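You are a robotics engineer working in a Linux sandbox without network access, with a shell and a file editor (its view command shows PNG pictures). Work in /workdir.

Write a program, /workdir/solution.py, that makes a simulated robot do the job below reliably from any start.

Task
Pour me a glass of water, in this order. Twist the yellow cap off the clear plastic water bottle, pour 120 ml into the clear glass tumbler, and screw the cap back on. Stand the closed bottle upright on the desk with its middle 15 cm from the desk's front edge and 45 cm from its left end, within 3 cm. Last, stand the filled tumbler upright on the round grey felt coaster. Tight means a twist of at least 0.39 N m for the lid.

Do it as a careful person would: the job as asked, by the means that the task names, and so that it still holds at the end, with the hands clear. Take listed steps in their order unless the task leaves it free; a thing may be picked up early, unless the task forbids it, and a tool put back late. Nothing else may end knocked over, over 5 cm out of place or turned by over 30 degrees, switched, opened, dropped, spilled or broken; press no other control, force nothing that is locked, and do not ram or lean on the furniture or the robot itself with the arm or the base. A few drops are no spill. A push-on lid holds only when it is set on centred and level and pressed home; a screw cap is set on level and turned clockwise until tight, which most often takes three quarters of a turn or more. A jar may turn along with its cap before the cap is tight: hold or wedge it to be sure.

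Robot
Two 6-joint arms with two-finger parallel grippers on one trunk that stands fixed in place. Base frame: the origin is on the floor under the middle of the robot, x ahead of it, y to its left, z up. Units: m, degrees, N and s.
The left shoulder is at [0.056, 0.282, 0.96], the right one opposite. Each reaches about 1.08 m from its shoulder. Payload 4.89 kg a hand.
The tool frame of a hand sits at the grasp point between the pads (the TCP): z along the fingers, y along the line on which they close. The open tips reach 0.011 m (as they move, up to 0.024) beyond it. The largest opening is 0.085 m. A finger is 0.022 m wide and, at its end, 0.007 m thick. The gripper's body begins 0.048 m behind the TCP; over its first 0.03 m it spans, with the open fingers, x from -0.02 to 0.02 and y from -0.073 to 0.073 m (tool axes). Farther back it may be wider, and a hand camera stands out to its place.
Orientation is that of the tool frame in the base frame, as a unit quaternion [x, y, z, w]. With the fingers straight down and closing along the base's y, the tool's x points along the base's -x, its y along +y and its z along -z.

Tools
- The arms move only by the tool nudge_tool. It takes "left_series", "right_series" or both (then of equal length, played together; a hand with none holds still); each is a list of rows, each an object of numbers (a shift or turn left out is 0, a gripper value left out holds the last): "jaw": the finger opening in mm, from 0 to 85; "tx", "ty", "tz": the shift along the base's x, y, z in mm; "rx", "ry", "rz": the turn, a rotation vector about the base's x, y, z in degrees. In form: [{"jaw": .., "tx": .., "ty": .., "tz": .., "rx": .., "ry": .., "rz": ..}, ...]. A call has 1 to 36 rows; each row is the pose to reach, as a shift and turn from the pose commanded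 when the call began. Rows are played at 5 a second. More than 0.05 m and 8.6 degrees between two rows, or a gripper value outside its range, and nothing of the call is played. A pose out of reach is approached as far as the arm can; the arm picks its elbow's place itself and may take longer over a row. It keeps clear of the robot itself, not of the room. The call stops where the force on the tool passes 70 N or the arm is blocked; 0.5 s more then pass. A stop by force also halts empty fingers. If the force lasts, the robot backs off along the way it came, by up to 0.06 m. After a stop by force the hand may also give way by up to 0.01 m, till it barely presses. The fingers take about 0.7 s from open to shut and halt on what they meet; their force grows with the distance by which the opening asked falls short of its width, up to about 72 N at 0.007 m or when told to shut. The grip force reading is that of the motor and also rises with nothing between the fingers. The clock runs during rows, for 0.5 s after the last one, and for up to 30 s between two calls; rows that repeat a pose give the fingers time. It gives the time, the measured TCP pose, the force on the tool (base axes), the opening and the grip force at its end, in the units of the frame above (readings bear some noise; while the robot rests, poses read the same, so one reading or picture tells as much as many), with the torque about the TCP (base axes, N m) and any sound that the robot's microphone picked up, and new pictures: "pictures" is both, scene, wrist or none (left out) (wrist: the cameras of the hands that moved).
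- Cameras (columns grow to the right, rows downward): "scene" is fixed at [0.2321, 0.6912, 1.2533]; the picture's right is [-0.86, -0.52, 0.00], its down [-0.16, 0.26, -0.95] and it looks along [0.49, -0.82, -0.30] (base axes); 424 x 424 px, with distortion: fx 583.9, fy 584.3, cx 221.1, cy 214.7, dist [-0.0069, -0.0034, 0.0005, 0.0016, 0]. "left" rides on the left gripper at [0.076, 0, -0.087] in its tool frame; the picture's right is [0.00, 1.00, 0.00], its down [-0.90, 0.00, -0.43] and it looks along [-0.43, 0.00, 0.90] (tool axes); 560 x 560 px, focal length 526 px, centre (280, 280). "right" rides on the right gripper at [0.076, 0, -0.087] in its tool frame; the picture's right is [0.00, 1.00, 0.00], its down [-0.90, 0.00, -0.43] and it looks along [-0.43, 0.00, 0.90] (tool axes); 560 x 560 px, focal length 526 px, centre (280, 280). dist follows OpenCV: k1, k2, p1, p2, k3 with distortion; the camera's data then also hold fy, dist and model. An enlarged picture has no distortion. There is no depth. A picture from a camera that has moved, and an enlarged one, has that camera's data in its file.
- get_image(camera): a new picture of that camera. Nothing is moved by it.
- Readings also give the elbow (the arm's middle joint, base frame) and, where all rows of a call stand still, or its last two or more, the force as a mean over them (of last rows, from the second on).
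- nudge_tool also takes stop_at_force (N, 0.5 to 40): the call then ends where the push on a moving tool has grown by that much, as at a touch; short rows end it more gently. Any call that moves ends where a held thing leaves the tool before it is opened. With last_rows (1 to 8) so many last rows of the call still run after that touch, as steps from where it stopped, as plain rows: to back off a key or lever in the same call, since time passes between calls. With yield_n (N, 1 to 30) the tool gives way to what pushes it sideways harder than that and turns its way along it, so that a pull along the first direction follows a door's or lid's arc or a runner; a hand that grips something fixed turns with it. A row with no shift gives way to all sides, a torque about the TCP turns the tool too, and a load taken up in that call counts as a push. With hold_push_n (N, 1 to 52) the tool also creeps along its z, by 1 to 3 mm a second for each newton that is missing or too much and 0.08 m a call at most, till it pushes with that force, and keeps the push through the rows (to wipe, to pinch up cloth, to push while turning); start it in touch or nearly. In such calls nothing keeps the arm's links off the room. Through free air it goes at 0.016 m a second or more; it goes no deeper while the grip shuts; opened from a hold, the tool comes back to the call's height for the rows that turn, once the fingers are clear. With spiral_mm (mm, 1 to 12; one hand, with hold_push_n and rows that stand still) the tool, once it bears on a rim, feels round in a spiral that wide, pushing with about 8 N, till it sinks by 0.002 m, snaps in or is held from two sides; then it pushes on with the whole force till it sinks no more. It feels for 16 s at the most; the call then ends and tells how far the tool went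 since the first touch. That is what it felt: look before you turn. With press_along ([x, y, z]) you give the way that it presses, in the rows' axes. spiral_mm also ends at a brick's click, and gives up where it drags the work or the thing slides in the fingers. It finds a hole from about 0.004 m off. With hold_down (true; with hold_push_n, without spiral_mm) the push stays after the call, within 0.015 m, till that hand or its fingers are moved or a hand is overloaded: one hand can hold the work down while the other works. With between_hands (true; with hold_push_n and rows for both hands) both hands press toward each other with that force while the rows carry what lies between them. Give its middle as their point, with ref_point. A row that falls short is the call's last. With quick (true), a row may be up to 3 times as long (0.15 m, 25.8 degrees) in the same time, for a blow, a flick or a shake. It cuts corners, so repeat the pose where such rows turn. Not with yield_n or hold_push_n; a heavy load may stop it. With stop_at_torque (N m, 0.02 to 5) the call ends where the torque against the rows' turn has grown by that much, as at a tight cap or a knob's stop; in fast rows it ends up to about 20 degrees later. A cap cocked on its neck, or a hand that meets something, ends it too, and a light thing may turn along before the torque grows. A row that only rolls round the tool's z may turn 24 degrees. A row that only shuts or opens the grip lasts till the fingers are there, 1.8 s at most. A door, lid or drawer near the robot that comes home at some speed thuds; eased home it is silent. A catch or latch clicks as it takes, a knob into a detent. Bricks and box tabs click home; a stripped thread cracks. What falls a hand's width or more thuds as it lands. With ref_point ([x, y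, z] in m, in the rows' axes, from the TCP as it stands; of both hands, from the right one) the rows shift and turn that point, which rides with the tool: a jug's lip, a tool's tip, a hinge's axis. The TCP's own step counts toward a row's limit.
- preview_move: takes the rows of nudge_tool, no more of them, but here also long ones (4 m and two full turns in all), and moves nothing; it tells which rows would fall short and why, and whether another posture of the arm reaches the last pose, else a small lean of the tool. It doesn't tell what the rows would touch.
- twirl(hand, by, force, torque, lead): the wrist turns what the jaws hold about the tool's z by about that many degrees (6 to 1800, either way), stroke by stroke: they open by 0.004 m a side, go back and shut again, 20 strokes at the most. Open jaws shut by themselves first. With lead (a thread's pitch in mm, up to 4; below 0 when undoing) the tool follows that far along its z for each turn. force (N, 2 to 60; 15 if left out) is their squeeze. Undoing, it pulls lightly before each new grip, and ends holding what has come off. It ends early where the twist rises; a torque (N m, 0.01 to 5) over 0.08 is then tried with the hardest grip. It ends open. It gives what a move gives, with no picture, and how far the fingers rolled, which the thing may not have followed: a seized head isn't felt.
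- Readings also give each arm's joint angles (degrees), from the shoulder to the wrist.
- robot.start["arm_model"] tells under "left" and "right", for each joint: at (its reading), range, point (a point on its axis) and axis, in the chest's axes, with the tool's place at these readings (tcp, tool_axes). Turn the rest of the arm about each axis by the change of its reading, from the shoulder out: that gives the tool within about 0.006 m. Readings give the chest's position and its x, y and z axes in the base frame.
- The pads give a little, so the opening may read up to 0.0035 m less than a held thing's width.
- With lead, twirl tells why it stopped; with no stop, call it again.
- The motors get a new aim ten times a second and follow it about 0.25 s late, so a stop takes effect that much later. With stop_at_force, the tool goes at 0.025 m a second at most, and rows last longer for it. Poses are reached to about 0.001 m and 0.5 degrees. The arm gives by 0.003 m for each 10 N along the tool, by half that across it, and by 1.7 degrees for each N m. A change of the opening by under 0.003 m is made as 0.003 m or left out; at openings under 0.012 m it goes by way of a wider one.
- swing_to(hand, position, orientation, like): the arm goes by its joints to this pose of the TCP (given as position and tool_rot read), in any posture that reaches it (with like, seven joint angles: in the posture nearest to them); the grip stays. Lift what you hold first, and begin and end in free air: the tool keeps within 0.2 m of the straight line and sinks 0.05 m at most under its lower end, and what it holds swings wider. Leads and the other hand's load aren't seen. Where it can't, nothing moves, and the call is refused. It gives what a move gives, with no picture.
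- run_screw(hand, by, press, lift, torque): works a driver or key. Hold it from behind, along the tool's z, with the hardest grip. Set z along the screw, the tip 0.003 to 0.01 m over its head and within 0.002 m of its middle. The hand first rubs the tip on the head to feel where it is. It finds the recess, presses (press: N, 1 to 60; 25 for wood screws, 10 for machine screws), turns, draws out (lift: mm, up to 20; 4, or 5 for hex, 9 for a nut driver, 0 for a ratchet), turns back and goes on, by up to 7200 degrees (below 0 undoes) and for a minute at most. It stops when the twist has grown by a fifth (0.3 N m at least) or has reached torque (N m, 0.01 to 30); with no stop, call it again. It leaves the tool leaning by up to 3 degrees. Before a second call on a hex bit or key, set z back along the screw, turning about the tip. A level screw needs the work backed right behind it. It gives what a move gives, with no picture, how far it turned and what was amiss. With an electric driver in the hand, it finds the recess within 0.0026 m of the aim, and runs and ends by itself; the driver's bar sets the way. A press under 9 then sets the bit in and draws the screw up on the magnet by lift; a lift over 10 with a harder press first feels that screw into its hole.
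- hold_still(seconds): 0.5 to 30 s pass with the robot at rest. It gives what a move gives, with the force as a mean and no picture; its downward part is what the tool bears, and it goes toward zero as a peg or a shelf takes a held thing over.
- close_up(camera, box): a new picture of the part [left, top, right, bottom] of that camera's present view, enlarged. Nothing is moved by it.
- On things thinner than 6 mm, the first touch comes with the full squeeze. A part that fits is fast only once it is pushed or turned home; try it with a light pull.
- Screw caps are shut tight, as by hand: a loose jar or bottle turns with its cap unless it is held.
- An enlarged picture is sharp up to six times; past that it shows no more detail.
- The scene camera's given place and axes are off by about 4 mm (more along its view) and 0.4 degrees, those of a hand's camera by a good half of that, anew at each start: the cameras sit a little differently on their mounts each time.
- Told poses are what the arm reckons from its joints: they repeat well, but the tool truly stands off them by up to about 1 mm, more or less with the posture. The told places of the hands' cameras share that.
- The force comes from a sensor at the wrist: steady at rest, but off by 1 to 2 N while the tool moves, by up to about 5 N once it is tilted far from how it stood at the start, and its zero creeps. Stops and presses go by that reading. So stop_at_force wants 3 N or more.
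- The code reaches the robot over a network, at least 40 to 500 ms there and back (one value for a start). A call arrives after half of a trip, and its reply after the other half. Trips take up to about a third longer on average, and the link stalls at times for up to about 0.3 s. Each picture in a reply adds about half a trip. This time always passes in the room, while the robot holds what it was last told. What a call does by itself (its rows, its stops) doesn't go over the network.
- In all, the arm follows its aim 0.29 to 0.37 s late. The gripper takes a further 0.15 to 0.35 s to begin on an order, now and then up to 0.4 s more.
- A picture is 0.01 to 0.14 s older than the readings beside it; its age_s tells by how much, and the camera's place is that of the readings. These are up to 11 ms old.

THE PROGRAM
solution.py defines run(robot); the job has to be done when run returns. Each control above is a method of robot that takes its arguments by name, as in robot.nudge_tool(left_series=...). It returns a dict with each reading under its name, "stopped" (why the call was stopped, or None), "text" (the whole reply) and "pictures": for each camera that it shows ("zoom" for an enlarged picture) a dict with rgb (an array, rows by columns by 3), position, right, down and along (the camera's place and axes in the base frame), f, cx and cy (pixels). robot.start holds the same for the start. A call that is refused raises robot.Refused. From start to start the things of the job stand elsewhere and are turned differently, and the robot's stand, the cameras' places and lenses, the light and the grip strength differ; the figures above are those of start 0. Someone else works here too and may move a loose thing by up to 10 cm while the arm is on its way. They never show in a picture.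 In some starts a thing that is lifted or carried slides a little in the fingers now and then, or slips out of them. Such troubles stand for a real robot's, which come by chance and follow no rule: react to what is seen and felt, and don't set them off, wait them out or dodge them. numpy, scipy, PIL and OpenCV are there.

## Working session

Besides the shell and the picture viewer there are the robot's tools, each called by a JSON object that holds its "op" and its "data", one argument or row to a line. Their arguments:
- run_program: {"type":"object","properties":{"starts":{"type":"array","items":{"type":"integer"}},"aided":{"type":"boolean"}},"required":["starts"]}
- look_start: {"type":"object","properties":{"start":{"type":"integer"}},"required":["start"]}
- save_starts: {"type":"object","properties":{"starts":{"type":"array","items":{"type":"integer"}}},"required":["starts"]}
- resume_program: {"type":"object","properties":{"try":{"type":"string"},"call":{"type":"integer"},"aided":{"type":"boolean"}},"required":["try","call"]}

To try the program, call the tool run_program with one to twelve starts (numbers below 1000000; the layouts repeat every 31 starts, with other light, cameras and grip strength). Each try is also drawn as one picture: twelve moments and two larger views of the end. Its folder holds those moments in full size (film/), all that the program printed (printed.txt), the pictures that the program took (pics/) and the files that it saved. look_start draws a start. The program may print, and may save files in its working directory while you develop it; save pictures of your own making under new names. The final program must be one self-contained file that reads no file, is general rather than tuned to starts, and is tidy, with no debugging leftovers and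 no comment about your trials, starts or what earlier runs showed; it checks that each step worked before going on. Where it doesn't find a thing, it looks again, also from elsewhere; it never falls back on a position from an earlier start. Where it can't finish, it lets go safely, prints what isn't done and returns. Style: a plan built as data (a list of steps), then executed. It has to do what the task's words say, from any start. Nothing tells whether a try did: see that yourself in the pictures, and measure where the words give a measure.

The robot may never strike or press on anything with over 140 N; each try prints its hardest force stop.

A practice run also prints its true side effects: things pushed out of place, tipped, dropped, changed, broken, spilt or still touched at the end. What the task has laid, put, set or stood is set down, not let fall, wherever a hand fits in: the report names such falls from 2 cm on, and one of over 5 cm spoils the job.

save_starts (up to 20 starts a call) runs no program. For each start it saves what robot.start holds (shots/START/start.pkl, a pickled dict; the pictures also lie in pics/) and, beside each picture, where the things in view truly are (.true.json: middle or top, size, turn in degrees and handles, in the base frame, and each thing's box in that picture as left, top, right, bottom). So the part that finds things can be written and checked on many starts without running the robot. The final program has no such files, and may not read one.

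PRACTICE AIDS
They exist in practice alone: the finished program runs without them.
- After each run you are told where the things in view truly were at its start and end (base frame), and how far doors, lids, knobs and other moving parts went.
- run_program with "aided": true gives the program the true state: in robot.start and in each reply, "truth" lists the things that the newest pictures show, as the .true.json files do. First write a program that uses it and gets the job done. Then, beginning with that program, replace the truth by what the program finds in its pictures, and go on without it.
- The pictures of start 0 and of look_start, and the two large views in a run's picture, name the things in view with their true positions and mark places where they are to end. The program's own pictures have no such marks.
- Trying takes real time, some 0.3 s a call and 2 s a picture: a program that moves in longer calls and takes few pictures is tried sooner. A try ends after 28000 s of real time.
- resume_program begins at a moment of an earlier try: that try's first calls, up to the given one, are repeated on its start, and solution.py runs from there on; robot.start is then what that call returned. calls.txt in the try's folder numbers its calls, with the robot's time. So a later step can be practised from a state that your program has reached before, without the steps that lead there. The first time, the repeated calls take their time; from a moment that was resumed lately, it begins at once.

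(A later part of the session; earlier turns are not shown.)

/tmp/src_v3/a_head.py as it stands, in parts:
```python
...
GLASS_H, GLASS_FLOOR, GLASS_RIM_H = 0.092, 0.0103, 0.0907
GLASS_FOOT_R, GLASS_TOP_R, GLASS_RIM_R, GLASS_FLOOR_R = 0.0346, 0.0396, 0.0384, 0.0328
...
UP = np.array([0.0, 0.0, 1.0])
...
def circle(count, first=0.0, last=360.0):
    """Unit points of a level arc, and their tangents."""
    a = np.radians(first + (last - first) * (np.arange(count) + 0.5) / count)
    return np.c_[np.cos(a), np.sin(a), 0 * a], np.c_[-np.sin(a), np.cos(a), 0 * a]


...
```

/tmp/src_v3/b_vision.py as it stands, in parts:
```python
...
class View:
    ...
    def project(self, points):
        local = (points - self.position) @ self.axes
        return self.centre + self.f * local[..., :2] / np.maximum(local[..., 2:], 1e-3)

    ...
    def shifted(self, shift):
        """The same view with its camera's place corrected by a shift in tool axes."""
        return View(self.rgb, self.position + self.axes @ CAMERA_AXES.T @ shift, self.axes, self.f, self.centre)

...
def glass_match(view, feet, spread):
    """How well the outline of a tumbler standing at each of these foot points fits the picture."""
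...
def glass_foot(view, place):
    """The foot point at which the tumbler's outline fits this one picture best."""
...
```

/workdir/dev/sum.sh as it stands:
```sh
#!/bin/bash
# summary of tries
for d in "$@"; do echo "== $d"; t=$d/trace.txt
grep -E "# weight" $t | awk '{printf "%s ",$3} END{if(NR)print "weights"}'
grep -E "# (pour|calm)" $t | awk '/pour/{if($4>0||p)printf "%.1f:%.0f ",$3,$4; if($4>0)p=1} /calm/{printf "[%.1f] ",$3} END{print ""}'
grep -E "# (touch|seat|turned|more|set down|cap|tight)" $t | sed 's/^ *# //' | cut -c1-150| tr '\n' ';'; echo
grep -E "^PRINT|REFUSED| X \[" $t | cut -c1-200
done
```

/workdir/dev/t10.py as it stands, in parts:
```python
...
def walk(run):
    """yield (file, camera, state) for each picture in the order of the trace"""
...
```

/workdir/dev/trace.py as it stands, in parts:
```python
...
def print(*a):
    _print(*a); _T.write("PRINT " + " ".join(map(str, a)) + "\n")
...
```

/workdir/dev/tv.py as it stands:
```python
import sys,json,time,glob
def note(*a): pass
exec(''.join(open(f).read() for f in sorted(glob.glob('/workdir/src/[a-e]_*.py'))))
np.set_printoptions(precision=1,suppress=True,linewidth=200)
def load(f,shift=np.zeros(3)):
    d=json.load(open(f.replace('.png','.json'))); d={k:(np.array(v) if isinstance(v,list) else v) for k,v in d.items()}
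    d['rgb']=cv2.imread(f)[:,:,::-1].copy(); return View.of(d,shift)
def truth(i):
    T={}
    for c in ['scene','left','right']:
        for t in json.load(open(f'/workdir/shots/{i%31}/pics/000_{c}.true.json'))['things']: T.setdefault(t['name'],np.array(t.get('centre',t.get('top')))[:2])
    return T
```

```bash
cd /workdir; cat src/e_job.py; cat dev/trace.py
```

```text
# ---------------------------------------------------------------- the job

class Job:
    """The steps of the job and what is known while they run."""

    def __init__(self, robot):
        readings = dict(robot.start)
        self.arms = {hand: Arm(robot, hand, readings) for hand in BASES}
        self.left, self.right = self.arms["left"], self.arms["right"]
        self.desk = None
        self.held = None
        self.lifted = self.tare = 0.0
        self.exits = {hand: [] for hand in BASES}
        self.cap = ON_BOTTLE
        self.pouring = Pouring(self.left, self.right)

    # -- looking

    def views_from(self, lookouts):
        views = {}
        for hand, poses in lookouts.items():
            self.rest(hand)
            for pose in poses:
                self.arms[hand].move(pose)
                views.setdefault(hand, []).append(self.arms[hand].look())
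            self.rest(hand)
        return views

    def find(self, thing, views, reach=None):
        """Look for a thing in these views, within reach of where it was; notes its place if found."""
        area, places = self.desk.area, self.desk.places
        x, y = last = places.get(thing, (0.0, 0.0))
        if reach:
            area = (x - reach, x + reach, y - reach, y + reach)
        if thing == "bottle":
            place = find_bottle(views, area, self.cap == ON_BOTTLE)
        elif thing == "coaster":
            place = find_coaster(views, area)
        else:
            place = find_glass(views, area, places["bottle"], self.desk.ground(last), last)
        note("found", thing, place)
        if place is not None:
            places[thing] = tuple(place)
        return place is not None

    def still_there(self, thing, arm):
        """Look at a thing; if it has been moved, find where it comes to rest and give False."""
        places = self.desk.places
        for look in range(6):
            last = places[thing]
            if not self.find(thing, [arm.look()], 0.12):
                self.search(thing)
                break
            if apart(places[thing], last) < (0.003 if look else 0.015):
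                if not look:
                    return True
                break
            arm.wait(1.0)
        print(f"The {thing} stands elsewhere; planning anew.")
        return False

    def survey(self):
        for hand, arm in self.arms.items():
            arm.jaw(OPEN)
            arm.swing(RESTS[hand])
        views = []
        for lookouts in LOOKOUTS:
            for hand, own in self.views_from(lookouts).items():
                shift = camera_shift(own)
                views += [view.shifted(shift - self.arms[hand].camera_shift) for view in own]
                self.arms[hand].camera_shift = shift
                note("shift", hand, shift)
            edges = find_desk(views)
            note("desk", edges)
            self.desk = Desk(*edges) if edges else None
            if self.desk and all(self.find(thing, views) for thing in THINGS):
                return
        self.desk = None
        raise Failed("the desk, the bottle, the coaster or the tumbler was not found")

    def search(self, *things):
        """Look over the whole desk again for things that may not be where they were."""
        self.let_go()
        views = []
        for lookouts in LOOKOUTS:
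            views += chain(*self.views_from(lookouts).values())
            if all(self.find(thing, views) for thing in things):
                return
        raise Failed(f"the {' or the '.join(things)} was not found")

    # -- carrying

    def back_off(self, hand):
        """Draw a hand that has let go back to where it sees the thing whole."""
        path, self.exits[hand] = self.exits[hand][:2], self.exits[hand][2:]
        if path:
            self.arms[hand].move(*path, step=0.03)

    def rest(self, hand):
        """Bring a hand that holds no vessel up and out of the way."""
        arm = self.arms[hand]
        path, self.exits[hand] = self.exits[hand], []
        if path:
            arm.move(*path, step=0.03)
        if np.linalg.norm(arm.pose[:3] - RESTS[hand][:3]) > 0.01:
            arm.rise()
            arm.move(RESTS[hand])

    def fetch(self, grip, heading):
        """Take hold of a thing, looking at it on the way; False if it is not where it was."""
        if self.held == grip:
            return True
        self.let_go()
        for hand in BASES:
            if hand != grip.hand or self.exits[hand]:
                self.rest(hand)
        arm, places = self.arms[grip.hand], self.desk.places
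        arm.rise()
        for stage in range(len(grip.approach)):
            pose = way_in(grip, places[grip.thing], heading)[stage]
            arm.move(pose)
            self.exits[grip.hand].insert(0, pose)
            if not self.still_there(grip.thing, arm):
                return False
        *_, before, pose = way_in(grip, places[grip.thing], heading)
        if np.linalg.norm((arm.pose - before)[:3]) > 0.0015:
            arm.move(before)
        self.exits[grip.hand][0] = before
        if arm.feel(raised(pose, self.desk.ground(places[grip.thing])), 6.0, 0.005):
            raise Failed(f"the hand met something on its way to the {grip.thing}")
        self.shut_on(grip)
        return True

    def shut_on(self, grip):
        """Shut the open hand on the thing that stands between its fingers."""
        arm = self.arms[grip.hand]
        self.tare = arm["contact_force"][2]
        arm.jaw(grip.width - SQUEEZE)
        if not arm.grips(grip.width):
            arm.jaw(OPEN)
            raise Failed(f"the {grip.thing} was not between the fingers")
        self.held, self.exits[grip.hand] = grip, []

    def regrip(self):
        """Let the held thing stand flat on its foot for a moment, and grip it anew at the right height."""
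        grip, arm = self.held, self.arms[self.held.hand]
        self.let_go()
        pose = raised(grip_pose(grip, arm.pose[:2], arm.pose[3]), self.desk.ground(arm.pose))
        if abs(arm.pose[2] - pose[2]) > 0.0015:
            arm.feel(pose, 6.0)
        self.shut_on(grip)

    def check_hold(self):
        """Follow the held thing's place, and notice if it has left the hand."""
        grip, arm = self.held, self.arms[self.held.hand]
        self.desk.places[grip.thing] = tuple(arm.pose[:2])
        if not arm.grips(grip.width):
            self.lifted = 0.0
            self.let_go()
            raise Failed(f"the {grip.thing} slipped out of the hand")

    def lift(self, height):
        """Have the held thing at least this high over what it stood on."""
        if height > self.lifted:
            arm = self.arms[self.held.hand]
            pose, self.lifted = raised(arm.pose, height - self.lifted), height
            arm.move(pose, step=0.01, settle=False)

    def convey(self, route):
        """Carry the held thing along a route, just over the desk; where it slides down, grip it anew."""
        grip, arm = self.held, self.arms[self.held.hand]
        stops = [(arm.pose[:2], arm.pose[3]), *route[1:]]
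        for height, leg in self.desk.legs(dense([grip_pose(grip, *stop) for stop in stops], 0.018, 4.0)):
            try:
                self.lift(height)
                arm.move(*raised(leg, arm.pose[2] - leg[0, 2]), step=0.02, swing=4.5)
            finally:
                self.check_hold()
            note("load", self.tare - arm["contact_force"][2])
            if self.tare - arm["contact_force"][2] < LEAST_LOAD_N:
                print(f"The {grip.thing} has slid in the fingers; gripping it anew.")
                self.regrip()

    def set_down(self):
        """Lower the held thing until it stands; a touch that comes early has to be felt twice."""
        if not self.lifted:
            return
        grip, arm = self.held, self.arms[self.held.hand]
        pose = raised(grip_pose(grip, arm.pose[:2], arm.pose[3]), self.desk.ground(arm.pose))
        touched = pose[2]
        for _ in range(4):
            stopped = arm.feel(raised(pose, -0.012), 3.0, 0.003)
            if not stopped or arm.pose[2] < pose[2] + 0.001 or abs(arm.pose[2] - touched) < 0.001:
                break
            touched = arm.pose[2]
        note("set down", arm.pose[2] - pose[2])
        self.lifted = 0.0
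        self.check_hold()

    def let_go(self):
        """Stand the held vessel on the desk and open the hand; rest takes the hand away."""
        self.set_down()
        if self.held:
            grip, arm, self.held = self.held, self.arms[self.held.hand], None
            arm.jaw(OPEN)
            self.exits[grip.hand] = way_in(grip, arm.pose[:2], arm.pose[3])[-2::-1]

    def carry_out(self, plan):
        """Do the first carry that plan(grips) gives, again and again, until it gives no more."""
        for _ in range(8):
            carries = plan([grip for grip in GRIPS if grip.hand == "left" or self.cap != IN_HAND])
            note("plan", carries)
            if carries is None:
                raise Failed("there is no room to move the things")
            if not carries:
                return
            grip, route = carries[0]
            if self.fetch(grip, route[0][1]):
                self.convey(route)
                self.set_down()
                self.desk.places[grip.thing] = route[-1][0]
        raise Failed("the things did not stay where they were put")

    def hold_bottle(self):
        """Have the bottle standing in the left hand where it can be opened, and the tumbler beside it."""
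        places = self.desk.places
        for _ in range(4):
            self.carry_out(self.desk.arrangement)
            station = places["bottle"]
            if self.fetch(BOTTLE_GRIP, self.desk.heading_at(BOTTLE_GRIP, station, ("tumbler", places["tumbler"]))):
                places["bottle"] = station
                return
        raise Failed("the bottle could not be taken")

    def stand(self, thing, goal, within):
        """Stand a thing at the place that goal() gives, let go and see that it is there."""
        for _ in range(4):
            self.carry_out(lambda grips: self.desk.carries_after_clearing([(thing, goal())], grips, ["tumbler"]))
            hand = self.held.hand if self.held else "right"
            self.let_go()
            self.back_off(hand)
            view = self.arms[hand].look()
            things = ("coaster", thing) if thing == "tumbler" else (thing,)
            if not all(self.find(name, [view], 0.12) for name in things):
                self.search(*things)
            self.rest(hand)
            if apart(self.desk.places[thing], goal()) < within:
                return
        raise Failed(f"the {thing} does not stand at its place")

    # -- the cap

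    def find_neck(self, rolls):
        """The place of the neck from two opposite views, in which the camera's errors cancel."""
        station = self.left.pose[:2]
        area = (station[0] - 0.03, station[0] + 0.03, station[1] - 0.03, station[1] + 0.03)
        self.right.rise()
        self.right.move(cap_pose(station, TRAVEL, rolls[0], 0.04))
        for extra in (0, 45, -45):
            found = []
            for roll in np.add(rolls, extra):
                self.right.roll(roll)
                self.right.move(cap_pose(station, 0.285, roll, 0.04))
                found.append(find_bottle([self.right.look()], area, self.cap == ON_BOTTLE))
            note("neck", found)
            if all(place is not None for place in found) and apart(*found) < 0.01:
                return np.mean(found, 0)
        raise Failed("the bottle's neck was not found")

    def check_cap(self):
        """How far the cap has slid into the right hand; notices if it has left the hand."""
        if not self.right.grips(CAP_WIDTH):
            self.cap = DROPPED
            raise Failed("the cap slipped out of the hand")
        slid = cap_slide(self.right.look().in_tool(self.right.camera_shift))
        note("cap slid", slid)
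        return slid or 0.0

    def take_cap(self, neck, height, roll):
        """Grip the cap anew, with the hand at this height and roll."""
        self.right.jaw(CAP_WIDTH + 0.018)
        self.right.move(cap_pose(neck, self.right.pose[2] - DESK_Z, self.right.pose[5]))
        self.right.roll(roll)
        if self.right.feel(cap_pose(neck, height, roll), 6.0, 0.005):
            raise Failed("the fingers met something beside the cap")
        self.right.jaw(CAP_WIDTH - SQUEEZE)
        if not self.right.grips(CAP_WIDTH):
            raise Failed("the cap was not between the fingers")

    def turn_cap(self, to, swing, **options):
        """Roll the hand that holds the cap, following the thread; tells whether it was stopped."""
        pose = self.right.pose
        aim = raised(np.r_[pose[:5], to], -THREAD_PITCH * (to - pose[5]) / 360)
        return bool(self.right.follow([aim], 0.01, swing, settle=False, **options))

    def cap_lifts(self):
        """Pull lightly at the cap; it is either lifted off or left where its thread holds it."""
        pose = self.right.pose
        held_back = self.right.feel(raised(pose, 0.016), 6.0, 0.003)
        if held_back:
            self.right.feel(pose, 6.0, 0.003)
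        self.cap = ON_BOTTLE if held_back else IN_HAND
        return not held_back

    def open_bottle(self):
        if self.cap != ON_BOTTLE:
            return
        self.hold_bottle()
        self.regrip()
        self.right.jaw(OPEN)
        neck = self.find_neck((90, 270))
        self.right.move(cap_pose(neck, 0.26, 270))
        height = CAP_GRIP_H
        for _ in range(4):
            self.take_cap(neck, height, LAST_ROLL)
            self.turn_cap(LAST_ROLL - 30, 5.0)
            self.turn_cap(FIRST_ROLL, 18.0)
            if self.cap_lifts():
                self.right.rise()
                self.check_cap()
                return
            height = CAP_SEAT_H
        raise Failed("the cap did not come off")

    def seat_cap(self, neck, feel_round):
        """Set the held cap over the neck; where it bears on the rim, feel round until it sinks.

        A cap that has slid deep into the hand is left on the neck and gripped anew."""
        self.right.roll(FIRST_ROLL)
        self.right.move(cap_pose(neck, CAP_SEAT_H + 0.025, FIRST_ROLL))
        slid = self.check_cap()
        seat = CAP_SEAT_H - slid
        for _ in range(3):
            self.right.feel(cap_pose(neck, seat - 0.005, FIRST_ROLL), 5.0, 0.003)
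            if self.right.pose[2] - DESK_Z < seat + 0.009:
                break
        note("touch", self.right.pose[2] - DESK_Z - seat)
        if slid > 0.017:
            self.take_cap(neck, CAP_SEAT_H, FIRST_ROLL)
        elif feel_round or self.right.pose[2] - DESK_Z > seat + 0.003:
            self.right.play([{}] * 5, hold_push_n=8, spiral_mm=5)
            note("seat", self.right.pose[2] - DESK_Z - seat, self.right.pose[:2] - neck)

    def screw_stroke(self):
        """Turn the cap on as far as the wrist goes, the last degrees by feel; tells whether it is tight."""
        self.right.wait(0.5)
        slack = self.right["moment"][2]
        while self.right.pose[5] < LAST_ROLL - 24 and self.turn_cap(LAST_ROLL - 18, 7.0, stop_at_torque=0.2, hold_push_n=5):
            twists = [0.0]
            while len(twists) <= 6 and twists[-1] < TIGHT_NM + 0.16:
                self.turn_cap(self.right.pose[5] + 3, 3.0)
                twists.append(self.right["moment"][2] - slack)
            note("tight", self.right.pose[5], twists, self.right.pose[2] - DESK_Z)
            if twists[-1] >= TIGHT_NM + 0.16 or min(twists[-3:]) > TIGHT_NM + 0.04:
                return True
        return False

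    def close_bottle(self):
        self.open_bottle()
        if self.cap == DROPPED:
            raise Failed("the cap is not in the hand")
        self.hold_bottle()
        self.regrip()
        neck = self.find_neck((270, 90))
        for attempt in range(3):
            self.seat_cap(neck, feel_round=attempt > 0)
            tight = self.screw_stroke()
            if tight or not self.cap_lifts():
                break
        else:
            raise Failed("the cap did not catch the thread")
        self.cap = ON_BOTTLE
        if tight and self.right.pose[5] - FIRST_ROLL < 150:
            raise Failed("the cap jammed early and may sit cocked")
        for _ in range(3):
            if not tight:
                self.take_cap(self.right.pose[:2], CAP_GRIP_H, FIRST_ROLL)
                tight = self.screw_stroke()
        if not tight:
            raise Failed("the cap did not get tight")
        self.right.jaw(OPEN)
        self.rest("right")

    def lay_cap_down(self):
        """Lay the held cap on a free spot of the desk."""
        places = self.desk.places
        spot = first_found(spot for spot in self.desk.spots(RESTS["right"]) if self.desk.cap_reachable(spot)
                           and min(apart(spot, places[thing]) for thing in SIZES) > 0.15)
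        if spot is None:
            raise Failed("there is no free spot for the cap")
        self.right.rise()
        self.right.move(cap_pose(spot, TRAVEL, 180), cap_pose(spot, 0.05, 180))
        self.right.feel(cap_pose(spot, 0.015, 180), 4.0, 0.003)
        self.right.jaw(CAP_WIDTH + 0.018)
        self.cap = DROPPED
        self.rest("right")

    # -- pouring

    def pour(self):
        if self.pouring.full:
            return
        places = self.desk.places
        for _ in range(4):
            self.hold_bottle()
            station, planned = places["bottle"], places["tumbler"]
            heading, watch = self.desk.pour_setup(planned, places["coaster"])
            self.right.move(np.r_[at(watch, TRAVEL), watch[3:]])
            self.right.move(watch)
            if self.still_there("tumbler", self.right):
                break
            self.rest("right")
        else:
            raise Failed("the tumbler did not stay in its place")
        self.pouring.aim(places["tumbler"], heading)
        places["tumbler"] = planned
        route = self.desk.route_to_pour(station, planned)
        self.convey(route)
        try:
            self.lift(LIFT)
            self.pouring.fill()
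        finally:
            self.check_hold()
        print(f"The tumbler holds {self.pouring.poured:.0f} ml.")
        self.convey(route[::-1])
        self.set_down()
        places["bottle"] = station

    # -- serving

    def put_bottle(self):
        self.stand("bottle", lambda: self.desk.goal, 0.014)

    def serve(self):
        places = self.desk.places
        self.right.move(np.r_[at(places["coaster"], TRAVEL) - 0.12 * toward(10), 10, 80, 180])
        self.still_there("coaster", self.right)
        self.stand("tumbler", lambda: places["coaster"], 0.01)

    def inspect(self):
        """Look over the finished desk, and put right what has been moved meanwhile."""
        places = self.desk.places
        self.search(*THINGS)
        if apart(places["bottle"], self.desk.goal) > 0.022:
            self.put_bottle()
        if apart(places["tumbler"], places["coaster"]) > 0.016:
            self.serve()

    # -- mishaps

    def clear_hands(self):
        """Stand down what is held and take both hands out of the way; the cap stays in the hand."""
        if self.cap != IN_HAND and not (self.held and self.held.hand == "right"):
            self.right.jaw(OPEN)
            self.rest("right")
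        self.let_go()
        for hand in BASES:
            self.rest(hand)

    def take_stock(self):
        """After a mishap, see anew where the things are."""
        self.clear_hands()
        if self.desk:
            self.search(*THINGS)

    def give_up(self):
        self.clear_hands()
        if self.cap == IN_HAND:
            self.lay_cap_down()


Step = namedtuple("Step", "name action")
PLAN = [
    Step("find the things", Job.survey),
    Step("twist the cap off", Job.open_bottle),
    Step("pour the water", Job.pour),
    Step("screw the cap back on", Job.close_bottle),
    Step("stand the bottle at its place", Job.put_bottle),
    Step("stand the tumbler on the coaster", Job.serve),
    Step("see that all stands as asked", Job.inspect),
]
LOOK_AGAIN = Step("see where the things are", Job.take_stock)
GIVE_UP = Step("put everything down", Job.give_up)


def attempt(job, step):
    try:
        step.action(job)
    except Failed as failure:
        print(f"Could not {step.name}: {failure}.")
        return False
    return True


def run(robot):
    job = Job(robot)
    for index, step in enumerate(PLAN):
        if not (attempt(job, step) or any(attempt(job, LOOK_AGAIN) and attempt(job, step) for _ in range(3))):
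            attempt(job, GIVE_UP)
            print("Not done: " + "; ".join(left.name for left in PLAN[index:]) + ".")
            return
    print("Done.")


# ---- development tracing
import time as _time
_T = open("trace.txt", "w", buffering=1)
np.set_printoptions(precision=4, suppress=True, linewidth=250, legacy="1.25")
def _f(v):
    if isinstance(v, Grip): return v.hand[0] + ":" + v.thing
    if isinstance(v, (float, np.floating)): return f"{v:.4f}"
    if isinstance(v, (list, tuple, np.ndarray)) and np.ndim(np.array(v, object)) > 0: return "(" + " ".join(_f(x) for x in v) + ")"
    return str(v)
def note(*a):
    try: _T.write("   # " + " ".join(_f(x) for x in a) + "\n")
    except Exception: _T.write("   # " + str(a) + "\n")
class _Proxy:
    def __init__(s, r): s.r = r; s.start = r.start; s.Refused = r.Refused; s.n = 0; s.truth = {}; s.t0 = _time.time()
    def __getattr__(s, name):
        def f(**kw):
            try: r = getattr(s.r, name)(**kw)
            except s.Refused as e:
                _T.write(f"REFUSED {name} {e}\n"); raise
            s.n += 1
            hs = [h for h in BASES if h + "_series" in kw or kw.get("hand") == h]
            o = {k: v for k, v in kw.items() if not k.endswith("_series") and k not in ("like", "orientation", "position", "hand")}
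            line = f"{s.n} t={r.get('time')} [{_time.time()-s.t0:.0f}] {name[:5]} {o or ''}"
            for h in hs:
                rows = kw.get(h + "_series", [{}])
                line += f" {h[0]} n={len(rows)} {rows[-1].get('jaw','')} p={r[h+'_position']} j6={r[h+'_joint angles'][-1]} w={r[h+'_width']} F={r[h+'_contact_force']} M={r[h+'_moment']}"
            if name == "hold_still": line += f" L{r.get('left_mean force')} R{r.get('right_mean force')}"
            if r.get("stopped"): line += " STOP " + r["stopped"][:130]
            extra = [l for l in r["text"].split("\n") if any(w in l for w in ("sound", "heard", "thud", "click", "crack"))]
            _T.write(line + (" X " + str(extra) if extra else "") + "\n")
            for t in r.get("truth") or []:
                if t["name"] in ("water bottle", "lid", "tumbler", "grey felt coaster") and (r.get("pictures")):
                    v = f"{t.get('centre')} tilt {t.get('tilt')} yaw {t.get('yaw')} z {t.get('foot_top_z')}"
                    if s.truth.get(t["name"]) != v: s.truth[t["name"]] = v; _T.write(f"      T {t['name']} {v}\n")
            return r
        return f
_run = run
_print = print
def print(*a):
    _print(*a); _T.write("PRINT " + " ".join(map(str, a)) + "\n")
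def run(robot):
    _run(_Proxy(robot))
```

```bash
cd /workdir; grep -nE "# (glass|found|plan|desk)|PRINT|T tumbler" runs/017_start100/trace.txt | cut -c1-200 | head -150
```

```text
8:      T tumbler [0.941, -0.11, 0.796] tilt 0 yaw -166.0 z [0.75, 0.842]
21:   # desk (0.6810 0.5520)
22:   # found bottle (0.7929 0.3422)
23:   # found coaster (0.7900 -0.1250)
24:   # glass (0.9420 -0.1085) 0.3973
25:   # found tumbler (0.9420 -0.1085)
26:   # plan ((r:tumbler (((0.9420 -0.1085) 19.4519) ((0.8760 -0.0600) 23.8059))) (l:bottle (((0.7929 0.3422) -6.0611) ((0.7360 0.0600) -28.0373))))
29:   # glass (0.9425 -0.1110) 0.4607
30:   # found tumbler (0.9425 -0.1110)
33:   # glass (0.9430 -0.1100) 0.5409
34:   # found tumbler (0.9430 -0.1100)
37:   # glass (0.9365 -0.1125) 0.2238
38:   # found tumbler None
51:   # glass (0.9425 -0.1085) 0.3715
52:   # found tumbler (0.9425 -0.1085)
53:PRINT The tumbler stands elsewhere; planning anew.
54:   # plan ((r:tumbler (((0.9425 -0.1085) 19.4417) ((0.8760 -0.0600) 23.8059))) (l:bottle (((0.7929 0.3422) -6.0611) ((0.7360 0.0600) -28.0373))))
57:   # glass (0.9425 -0.1110) 0.4469
58:   # found tumbler (0.9425 -0.1110)
61:   # glass (0.9430 -0.1100) 0.5457
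62:   # found tumbler (0.9430 -0.1100)
65:   # glass (0.9370 -0.1125) 0.2621
66:   # found tumbler None
79:   # glass (0.9420 -0.1090) 0.3791
80:   # found tumbler (0.9420 -0.1090)
81:PRINT The tumbler stands elsewhere; planning anew.
82:   # plan ((r:tumbler (((0.9420 -0.1090) 19.4230) ((0.8760 -0.0600) 23.8059))) (l:bottle (((0.7929 0.3422) -6.0611) ((0.7360 0.0600) -28.0373))))
85:   # glass (0.9420 -0.1105) 0.4545
86:   # found tumbler (0.9420 -0.1105)
89:   # glass (0.9435 -0.1095) 0.5403
90:   # found tumbler (0.9435 -0.1095)
93:   # glass (0.9360 -0.1125) 0.2085
94:   # found tumbler None
107:   # glass (0.9425 -0.1095) 0.3771
108:   # found tumbler (0.9425 -0.1095)
109:PRINT The tumbler stands elsewhere; planning anew.
110:   # plan ((r:tumbler (((0.9425 -0.1095) 19.3840) ((0.8760 -0.0600) 23.8059))) (l:bottle (((0.7929 0.3422) -6.0611) ((0.7360 0.0600) -28.0373))))
113:   # glass (0.9425 -0.1105) 0.4575
114:   # found tumbler (0.9425 -0.1105)
117:   # glass (0.9425 -0.1095) 0.5466
118:   # found tumbler (0.9425 -0.1095)
121:   # glass (0.9365 -0.1125) 0.2542
122:   # found tumbler None
135:   # glass (0.9420 -0.1085) 0.3753
136:   # found tumbler (0.9420 -0.1085)
137:PRINT The tumbler stands elsewhere; planning anew.
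138:   # plan ((r:tumbler (((0.9420 -0.1085) 19.4519) ((0.8760 -0.0600) 23.8059))) (l:bottle (((0.7929 0.3422) -6.0611) ((0.7360 0.0600) -28.0373))))
141:   # glass (0.9425 -0.1105) 0.4677
142:   # found tumbler (0.9425 -0.1105)
145:   # glass (0.9430 -0.1100) 0.5223
146:   # found tumbler (0.9430 -0.1100)
149:   # glass (0.9360 -0.1125) 0.2383
150:   # found tumbler None
163:   # glass (0.9425 -0.1090) 0.3716
164:   # found tumbler (0.9425 -0.1090)
165:PRINT The tumbler stands elsewhere; planning anew.
166:   # plan ((r:tumbler (((0.9425 -0.1090) 19.4129) ((0.8760 -0.0600) 23.8059))) (l:bottle (((0.7929 0.3422) -6.0611) ((0.7360 0.0600) -28.0373))))
169:   # glass (0.9420 -0.1095) 0.4716
170:   # found tumbler (0.9420 -0.1095)
173:   # glass (0.9430 -0.1105) 0.5451
174:   # found tumbler (0.9430 -0.1105)
177:   # glass (0.9365 -0.1125) 0.2831
178:   # found tumbler (0.9365 -0.1125)
187:   # plan ((l:bottle (((0.7929 0.3422) -6.0611) ((0.7360 0.0600) -28.0373))))
193:      T tumbler [0.881, -0.058, 0.796] tilt 0 yaw -162.0 z [0.75, 0.842]
194:   # found bottle (0.7925 0.3424)
197:   # found bottle (0.7923 0.3422)
200:   # found bottle (0.7912 0.3426)
208:   # plan ()
238:   # plan ()
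245:   # glass (0.8810 -0.0555) 0.4259
246:   # found tumbler (0.8810 -0.0555)
511:PRINT The tumbler holds 124 ml.
516:   # plan ()
551:   # plan ((l:bottle (((0.7360 0.0600) -28.0373) ((0.8310 0.1020) -22.4138))))
558:   # plan ()
564:   # found bottle (0.8334 0.1007)
569:   # found coaster (0.7900 -0.1260)
570:   # plan ((r:tumbler (((0.8760 -0.0600) 23.8059) ((0.7900 -0.1260) 21.9366))))
573:   # glass (0.8805 -0.0590) 0.4354
574:   # found tumbler (0.8805 -0.0590)
577:   # glass (0.8820 -0.0585) 0.4433
578:   # found tumbler (0.8820 -0.0585)
581:   # glass (0.8755 -0.0615) 0.2583
582:   # found tumbler None
595:   # glass (0.8820 -0.0555) 0.4158
596:   # found tumbler (0.8820 -0.0555)
597:PRINT The tumbler stands elsewhere; planning anew.
598:   # plan ((r:tumbler (((0.8820 -0.0555) 23.9140) ((0.7900 -0.1260) 21.9366))))
601:   # glass (0.8795 -0.0580) 0.4532
602:   # found tumbler (0.8795 -0.0580)
605:   # glass (0.8820 -0.0585) 0.4379
606:   # found tumbler (0.8820 -0.0585)
609:   # glass (0.8750 -0.0610) 0.2639
610:   # found tumbler None
623:   # glass (0.8820 -0.0550) 0.4159
624:   # found tumbler (0.8820 -0.0550)
625:PRINT The tumbler stands elsewhere; planning anew.
626:   # plan ((r:tumbler (((0.8820 -0.0550) 23.9431) ((0.7900 -0.1260) 21.9366))))
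629:   # glass (0.8795 -0.0590) 0.4568
630:   # found tumbler (0.8795 -0.0590)
633:   # glass (0.8815 -0.0585) 0.4542
634:   # found tumbler (0.8815 -0.0585)
637:   # glass (0.8745 -0.0615) 0.2569
638:   # found tumbler None
651:   # glass (0.8815 -0.0555) 0.4241
652:   # found tumbler (0.8815 -0.0555)
653:PRINT The tumbler stands elsewhere; planning anew.
654:   # plan ((r:tumbler (((0.8815 -0.0555) 23.9269) ((0.7900 -0.1260) 21.9366))))
657:   # glass (0.8795 -0.0585) 0.4458
658:   # found tumbler (0.8795 -0.0585)
661:   # glass (0.8815 -0.0585) 0.4408
662:   # found tumbler (0.8815 -0.0585)
665:   # glass (0.8755 -0.0610) 0.2584
666:   # found tumbler None
679:   # glass (0.8820 -0.0555) 0.4101
680:   # found tumbler (0.8820 -0.0555)
681:PRINT The tumbler stands elsewhere; planning anew.
682:   # plan ((r:tumbler (((0.8820 -0.0555) 23.9140) ((0.7900 -0.1260) 21.9366))))
685:   # glass (0.8790 -0.0580) 0.4509
686:   # found tumbler (0.8790 -0.0580)
689:   # glass (0.8820 -0.0585) 0.4545
690:   # found tumbler (0.8820 -0.0585)
693:   # glass (0.8750 -0.0615) 0.2847
694:   # found tumbler (0.8750 -0.0615)
710:   # plan ()
714:      T tumbler [0.795, -0.123, 0.801] tilt 0 yaw -163.0 z [0.755, 0.847]
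715:   # found coaster (0.7890 -0.1280)
716:   # glass (0.7955 -0.1235) 0.4043
717:   # found tumbler (0.7955 -0.1235)
730:   # found bottle (0.8354 0.1008)
731:   # found coaster (0.7890 -0.1260)
732:   # glass (0.7975 -0.1200) 0.3833
733:   # found tumbler (0.7975 -0.1200)
734:PRINT Done.
```

```bash
cd /workdir; grep -nE "# (glass|found|plan|desk)|PRINT|T tumbler|T grey" runs/017_start111/trace.txt | cut -c1-200 | tail -50; dev/sum.sh runs/017_start108
```

```text
37:   # glass (0.8805 -0.2225) 0.3949
38:   # found tumbler (0.8805 -0.2225)
47:   # plan ((l:bottle (((0.6815 0.1773) -21.3275) ((0.7560 -0.0600) -34.5923))))
53:      T tumbler [0.793, -0.178, 0.796] tilt 0 yaw 106.0 z [0.75, 0.842]
54:   # found bottle (0.6817 0.1766)
57:   # found bottle (0.6820 0.1761)
60:   # found bottle (0.6816 0.1761)
68:   # plan ()
99:   # plan ()
106:   # glass (0.7940 -0.1755) 0.4433
107:   # found tumbler (0.7940 -0.1755)
329:PRINT The tumbler holds 118 ml.
334:   # plan ()
369:   # plan ((l:bottle (((0.7560 -0.0600) -34.5923) ((0.7810 0.0000) -30.2218))))
375:   # plan ()
381:   # found bottle (0.7836 -0.0011)
386:   # found coaster (0.6650 -0.2720)
387:   # plan ((r:tumbler (((0.7910 -0.1800) 18.1759) ((0.6650 -0.2720) -16.2538))))
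390:   # glass (0.7905 -0.1780) 0.4141
391:   # found tumbler (0.7905 -0.1780)
394:   # glass (0.7925 -0.1785) 0.4714
395:   # found tumbler (0.7925 -0.1785)
398:   # glass (0.7940 -0.1780) 0.3663
399:   # found tumbler (0.7940 -0.1780)
415:   # plan ()
419:      T tumbler [0.664, -0.271, 0.801] tilt 0 yaw 72.0 z [0.755, 0.847]
420:   # found coaster (0.6640 -0.2710)
421:   # glass (0.6630 -0.2705) 0.4859
422:   # found tumbler (0.6630 -0.2705)
435:   # found bottle (0.7818 0.0003)
436:   # found coaster None
447:   # found bottle (0.7816 0.0001)
448:   # found coaster None
449:PRINT Could not see that all stands as asked: the bottle or the coaster or the tumbler was not found.
461:   # found bottle (0.7816 0.0005)
462:   # found coaster None
473:   # found bottle (0.7815 0.0002)
474:   # found coaster None
475:PRINT Could not see where the things are: the bottle or the coaster or the tumbler was not found.
487:   # found bottle (0.7815 0.0003)
488:   # found coaster None
499:   # found bottle (0.7815 0.0000)
500:   # found coaster None
501:PRINT Could not see where the things are: the bottle or the coaster or the tumbler was not found.
513:   # found bottle (0.7817 0.0004)
514:   # found coaster None
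525:   # found bottle (0.7816 0.0000)
526:   # found coaster None
527:PRINT Could not see where the things are: the bottle or the coaster or the tumbler was not found.
529:PRINT Not done: see that all stands as asked.
== runs/017_start108
81.5:17 81.5:29 81.5:36 81.5:42 82.2:43 82.9:51 83.6:64 83.6:72 83.6:80 83.6:87 83.6:91 83.6:92 84.0:94 84.5:100 84.5:109 84.5:112 84.5:112 84.8:113 85.1:119 [110.9] 84.1:120 84.4:120 84.7:121 85.0:122 85.3:122 85.6:126 86.0:138 [132.4] 
set down 0.0015;set down 0.0001;cap slid 0.0000;set down 0.0020;cap slid 0.0046;touch 0.0006;tight 273.8199 (0.0000 0.3500 0.4800 0.5500) 0.2181;set down 0.0211;set down 0.0006;
PRINT The tumbler holds 132 ml.
PRINT The bottle has slid in the fingers; gripping it anew.
PRINT Done.
```

```bash
cd /workdir; sed -n 1,60p runs/017_start100/trace.txt | cut -c1-220; ls runs/017_start100/pics | head -40; cat dev/t10.py
```

```text
1 t=1.2 [2] nudge  l n=2 85.0 p=[0.5957, 0.2932, 1.1128] j6=-0.8 w=0.0853 F=[-0.1, 0.1, -0.1] M=[-0.01, -0.01, 0.0]
2 t=5.5 [8] swing  l n=1  p=[0.4999, 0.3296, 1.1498] j6=-10.0 w=0.0853 F=[3.9, 0.2, -2.5] M=[-0.07, -0.14, -0.05]
3 t=6.9 [10] nudge  r n=2 85.0 p=[0.5346, -0.1692, 1.1125] j6=13.5 w=0.0853 F=[0.5, -0.6, -0.3] M=[0.1, 0.06, -0.03]
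4 t=9.3 [14] swing  r n=1  p=[0.5006, -0.3299, 1.1503] j6=-5.7 w=0.0853 F=[-0.1, -0.2, 0.2] M=[0.05, -0.01, -0.04]
5 t=11.7 [17] nudge  l n=7  p=[0.52, 0.1201, 1.15] j6=16.5 w=0.0853 F=[3.2, 0.1, -3.2] M=[-0.04, -0.18, -0.01]
6 t=None [19] get_i {'camera': 'left'}
      T water bottle [0.79, 0.343, 0.856] tilt 0 yaw 85.0 z [0.75, 0.963]
      T tumbler [0.941, -0.11, 0.796] tilt 0 yaw -166.0 z [0.75, 0.842]
      T grey felt coaster [0.79, -0.126, 0.752] tilt 0 yaw -179.0 z [0.75, 0.755]
      T lid [0.79, 0.343, 0.96] tilt 0 yaw 85.0 z [0.953, 0.966]
7 t=14.7 [22] nudge  l n=8  p=[0.5198, 0.3798, 1.15] j6=-11.9 w=0.0853 F=[3.3, -0.1, -2.7] M=[-0.02, -0.16, 0.02]
8 t=None [24] get_i {'camera': 'left'}
9 t=16.7 [26] nudge  l n=3  p=[0.5009, 0.33, 1.1504] j6=-10.0 w=0.0853 F=[3.3, 0.8, -2.7] M=[-0.11, -0.17, -0.14]
10 t=20.4 [31] nudge  r n=9  p=[0.6798, -0.1012, 1.2009] j6=16.0 w=0.0853 F=[-0.3, 0.6, 0.5] M=[-0.09, -0.04, -0.02]
11 t=None [32] get_i {'camera': 'right'}
12 t=23.4 [36] nudge  r n=8  p=[0.6795, -0.3603, 1.1993] j6=-7.1 w=0.0853 F=[0.2, 0.1, -0.1] M=[0.01, 0.04, -0.01]
13 t=None [37] get_i {'camera': 'right'}
14 t=26.0 [40] nudge  r n=6  p=[0.5002, -0.3298, 1.1505] j6=-5.8 w=0.0853 F=[-0.4, 0.3, -0.3] M=[-0.01, -0.05, -0.02]
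   # shift left (0.0028 0.0014 -0.0049)
   # shift right (0.0023 -0.0016 0.0020)
   # desk (0.6810 0.5520)
   # found bottle (0.7929 0.3422)
   # found coaster (0.7900 -0.1250)
   # glass (0.9420 -0.1085) 0.3973
   # found tumbler (0.9420 -0.1085)
   # plan ((r:tumbler (((0.9420 -0.1085) 19.4519) ((0.8760 -0.0600) 23.8059))) (l:bottle (((0.7929 0.3422) -6.0611) ((0.7360 0.0600) -28.0373))))
15 t=32.6 [50] nudge  r n=11  p=[0.8197, -0.1516, 1.0596] j6=-9.9 w=0.0853 F=[-2.1, 0.8, -0.5] M=[-0.12, -0.29, -0.06]
16 t=None [52] get_i {'camera': 'right'}
   # glass (0.9425 -0.1110) 0.4607
   # found tumbler (0.9425 -0.1110)
17 t=35.2 [54] nudge  r n=6  p=[0.8477, -0.1446, 0.9004] j6=-8.8 w=0.0853 F=[-4.4, 1.2, -2.0] M=[-0.03, -0.62, -0.27]
18 t=None [56] get_i {'camera': 'right'}
   # glass (0.9430 -0.1100) 0.5409
   # found tumbler (0.9430 -0.1100)
19 t=37.5 [58] nudge  r n=4  p=[0.8723, -0.1344, 0.8202] j6=-7.7 w=0.0853 F=[-5.0, 1.8, -2.5] M=[-0.09, -0.7, -0.37]
20 t=None [60] get_i {'camera': 'right'}
   # glass (0.9365 -0.1125) 0.2238
   # found tumbler None
21 t=40.4 [63] nudge  l n=7  p=[0.5194, 0.1198, 1.1493] j6=16.2 w=0.0853 F=[3.2, -0.1, -3.3] M=[-0.03, -0.2, 0.04]
22 t=None [65] get_i {'camera': 'left'}
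23 t=43.4 [67] nudge  l n=8  p=[0.5203, 0.3804, 1.1505] j6=-11.9 w=0.0853 F=[3.4, -0.2, -2.8] M=[-0.03, -0.14, 0.03]
24 t=None [69] get_i {'camera': 'left'}
25 t=45.4 [71] nudge  l n=3  p=[0.4999, 0.3303, 1.15] j6=-9.9 w=0.0853 F=[3.8, 0.7, -2.4] M=[-0.09, -0.12, -0.12]
26 t=49.5 [74] nudge  r n=11  p=[0.8201, -0.1521, 1.0596] j6=-9.9 w=0.0853 F=[-1.7, 0.6, -0.9] M=[-0.08, -0.25, -0.08]
27 t=52.6 [78] nudge  r n=11  p=[0.4995, -0.3297, 1.1491] j6=-6.3 w=0.0853 F=[0.0, 1.0, -0.1] M=[-0.14, 0.01, -0.02]
28 t=55.4 [81] nudge  r n=9  p=[0.6801, -0.0994, 1.2005] j6=16.4 w=0.0853 F=[-0.6, 0.1, -0.2] M=[-0.02, -0.09, -0.01]
29 t=None [82] get_i {'camera': 'right'}
30 t=58.3 [85] nudge  r n=8  p=[0.6798, -0.3605, 1.2] j6=-7.0 w=0.0853 F=[0.5, 0.8, 0.1] M=[-0.1, 0.08, 0.0]
31 t=None [87] get_i {'camera': 'right'}
32 t=60.9 [88] nudge  r n=6  p=[0.5003, -0.3302, 1.1496] j6=-5.6 w=0.0853 F=[0.4, -0.3, 0.1] M=[0.04, 0.04, -0.02]
   # glass (0.9425 -0.1085) 0.3715
   # found tumbler (0.9425 -0.1085)
PRINT The tumbler stands elsewhere; planning anew.
   # plan ((r:tumbler (((0.9425 -0.1085) 19.4417) ((0.8760 -0.0600) 23.8059))) (l:bottle (((0.7929 0.3422) -6.0611) ((0.7360 0.0600) -28.0373))))
33 t=66.0 [96] nudge  r n=11  p=[0.8201, -0.1511, 1.0602] j6=-10.2 w=0.0853 F=[-2.0, 1.0, -0.3] M=[-0.13, -0.28, -0.1]
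34 t=None [97] get_i {'camera': 'right'}
   # glass (0.9425 -0.1110) 0.4469
   # found tumbler (0.9425 -0.1110)
35 t=68.6 [100] nudge  r n=6  p=[0.848, -0.1451, 0.8998] j6=-8.8 w=0.0853 F=[-4.2, 1.6, -2.0] M=[-0.1, -0.61, -0.26]
36 t=None [101] get_i {'camera': 'right'}
000_left.json
000_left.png
000_right.json
000_right.png
000_scene.json
000_scene.png
008_left.json
008_left.png
010_left.json
010_left.png
014_right.json
014_right.png
016_right.json
016_right.png
021_right.json
021_right.png
023_right.json
023_right.png
025_right.json
025_right.png
028_left.json
028_left.png
031_left.json
031_left.png
038_right.json
038_right.png
040_right.json
040_right.png
045_right.json
045_right.png
047_right.json
047_right.png
049_right.json
049_right.png
052_left.json
052_left.png
055_left.json
055_left.png
062_right.json
062_right.png
from tv import *
import re
vec=lambda s:np.array([float(x) for x in s.replace(',',' ').split()])
def walk(run):
    """yield (file, camera, state) for each picture in the order of the trace"""
    fs=sorted(f for f in glob.glob(f'/workdir/runs/{run}/pics/*.png') if '/000_' not in f)
    L=open(f'/workdir/runs/{run}/trace.txt').read().split('\n'); st={'shift':{}}; k=0
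    for m in re.finditer(r'# shift (\w+) \((.*?)\)','\n'.join(L)): st['shift'][m[1]]=vec(m[2])
    for i,l in enumerate(L):
        m=re.search(r' ([lr]) n=.*p=\[(.*?)\] j6=(\S+) w=(\S+)',l)
        if m: st[m[1]]=vec(m[2]); st[m[1]+'w']=float(m[4]); st[m[1]+'j']=float(m[3])
        if re.match(r'\d+ t=None',l):
            j=i+1
            while L[j].startswith('      T'):
                m=re.match(r' +T (.*?) \[(.*?)\] tilt (\S+)',L[j]); st[m[1]]=vec(m[2]); j+=1
            cam='left' if 'left' in l else 'right'
            yield fs[k],cam,st; k+=1
if __name__=='__main__':
  for run in sys.argv[1:]:
    out=[]
    for f,cam,st in walk(run):
        if cam=='right' and 'zoom' not in f:
            v=load(f).in_tool(st['shift']['right']); s=cap_slide(v)
            if st['rw']<0.034: out.append(f"{17.7-np.linalg.norm(st['lid']-st['r'])*1000:.1f}/{np.nan if s is None else s*1000:.1f}")
            elif s is not None: out.append(f'FALSE {f[-13:]} {s:.4f}')
    print(run,'  '.join(out))
```

```bash
cd /workdir; cat dev/tv.py; cat > dev/t20.py <<'E'
from t10 import *
run=sys.argv[1]; want=sys.argv[2:]
outs=[]
for f,cam,st in walk(run):
    if any(w in f for w in want):
        v=load(f).shifted(st['shift'][cam]); foot=st['tumbler']-[0,0,0.046]
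        im=cv2.resize(v.rgb,None,fx=2,fy=2,interpolation=cv2.INTER_CUBIC)
        ring=circle(48)[0]
        for h,r in ((GLASS_RIM_H,GLASS_RIM_R),(GLASS_FLOOR,GLASS_FLOOR_R),(0,GLASS_FOOT_R)):
            for p in v.project(foot+h*UP+r*ring)*2: cv2.circle(im,tuple(int(x) for x in p),2,(255,0,0),-1)
        print(f,foot,glass_match(v,foot[None],0.8), glass_foot(v,foot[:2]), glass_match(v,glass_foot(v,foot[:2])[None],0.8))
        outs.append(im)
cv2.imwrite('/workdir/pics/m1.png',np.hstack(outs)[...,::-1])
E
cd dev; python3 t20.py 017_start100 021_right 023_right 025_right
```

```text
import sys,json,time,glob
def note(*a): pass
exec(''.join(open(f).read() for f in sorted(glob.glob('/workdir/src/[a-e]_*.py'))))
np.set_printoptions(precision=1,suppress=True,linewidth=200)
def load(f,shift=np.zeros(3)):
    d=json.load(open(f.replace('.png','.json'))); d={k:(np.array(v) if isinstance(v,list) else v) for k,v in d.items()}
    d['rgb']=cv2.imread(f)[:,:,::-1].copy(); return View.of(d,shift)
def truth(i):
    T={}
    for c in ['scene','left','right']:
        for t in json.load(open(f'/workdir/shots/{i%31}/pics/000_{c}.true.json'))['things']: T.setdefault(t['name'],np.array(t.get('centre',t.get('top')))[:2])
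    return T
/workdir/runs/017_start100/pics/021_right.png [ 0.9 -0.1  0.8] [0.4] [ 0.9 -0.1  0.7] [0.5]
/workdir/runs/017_start100/pics/023_right.png [ 0.9 -0.1  0.8] [0.4] [ 0.9 -0.1  0.8] [0.6]
/workdir/runs/017_start100/pics/025_right.png [ 0.9 -0.1  0.8] [0.2] [ 0.9 -0.1  0.8] [0.5]
```

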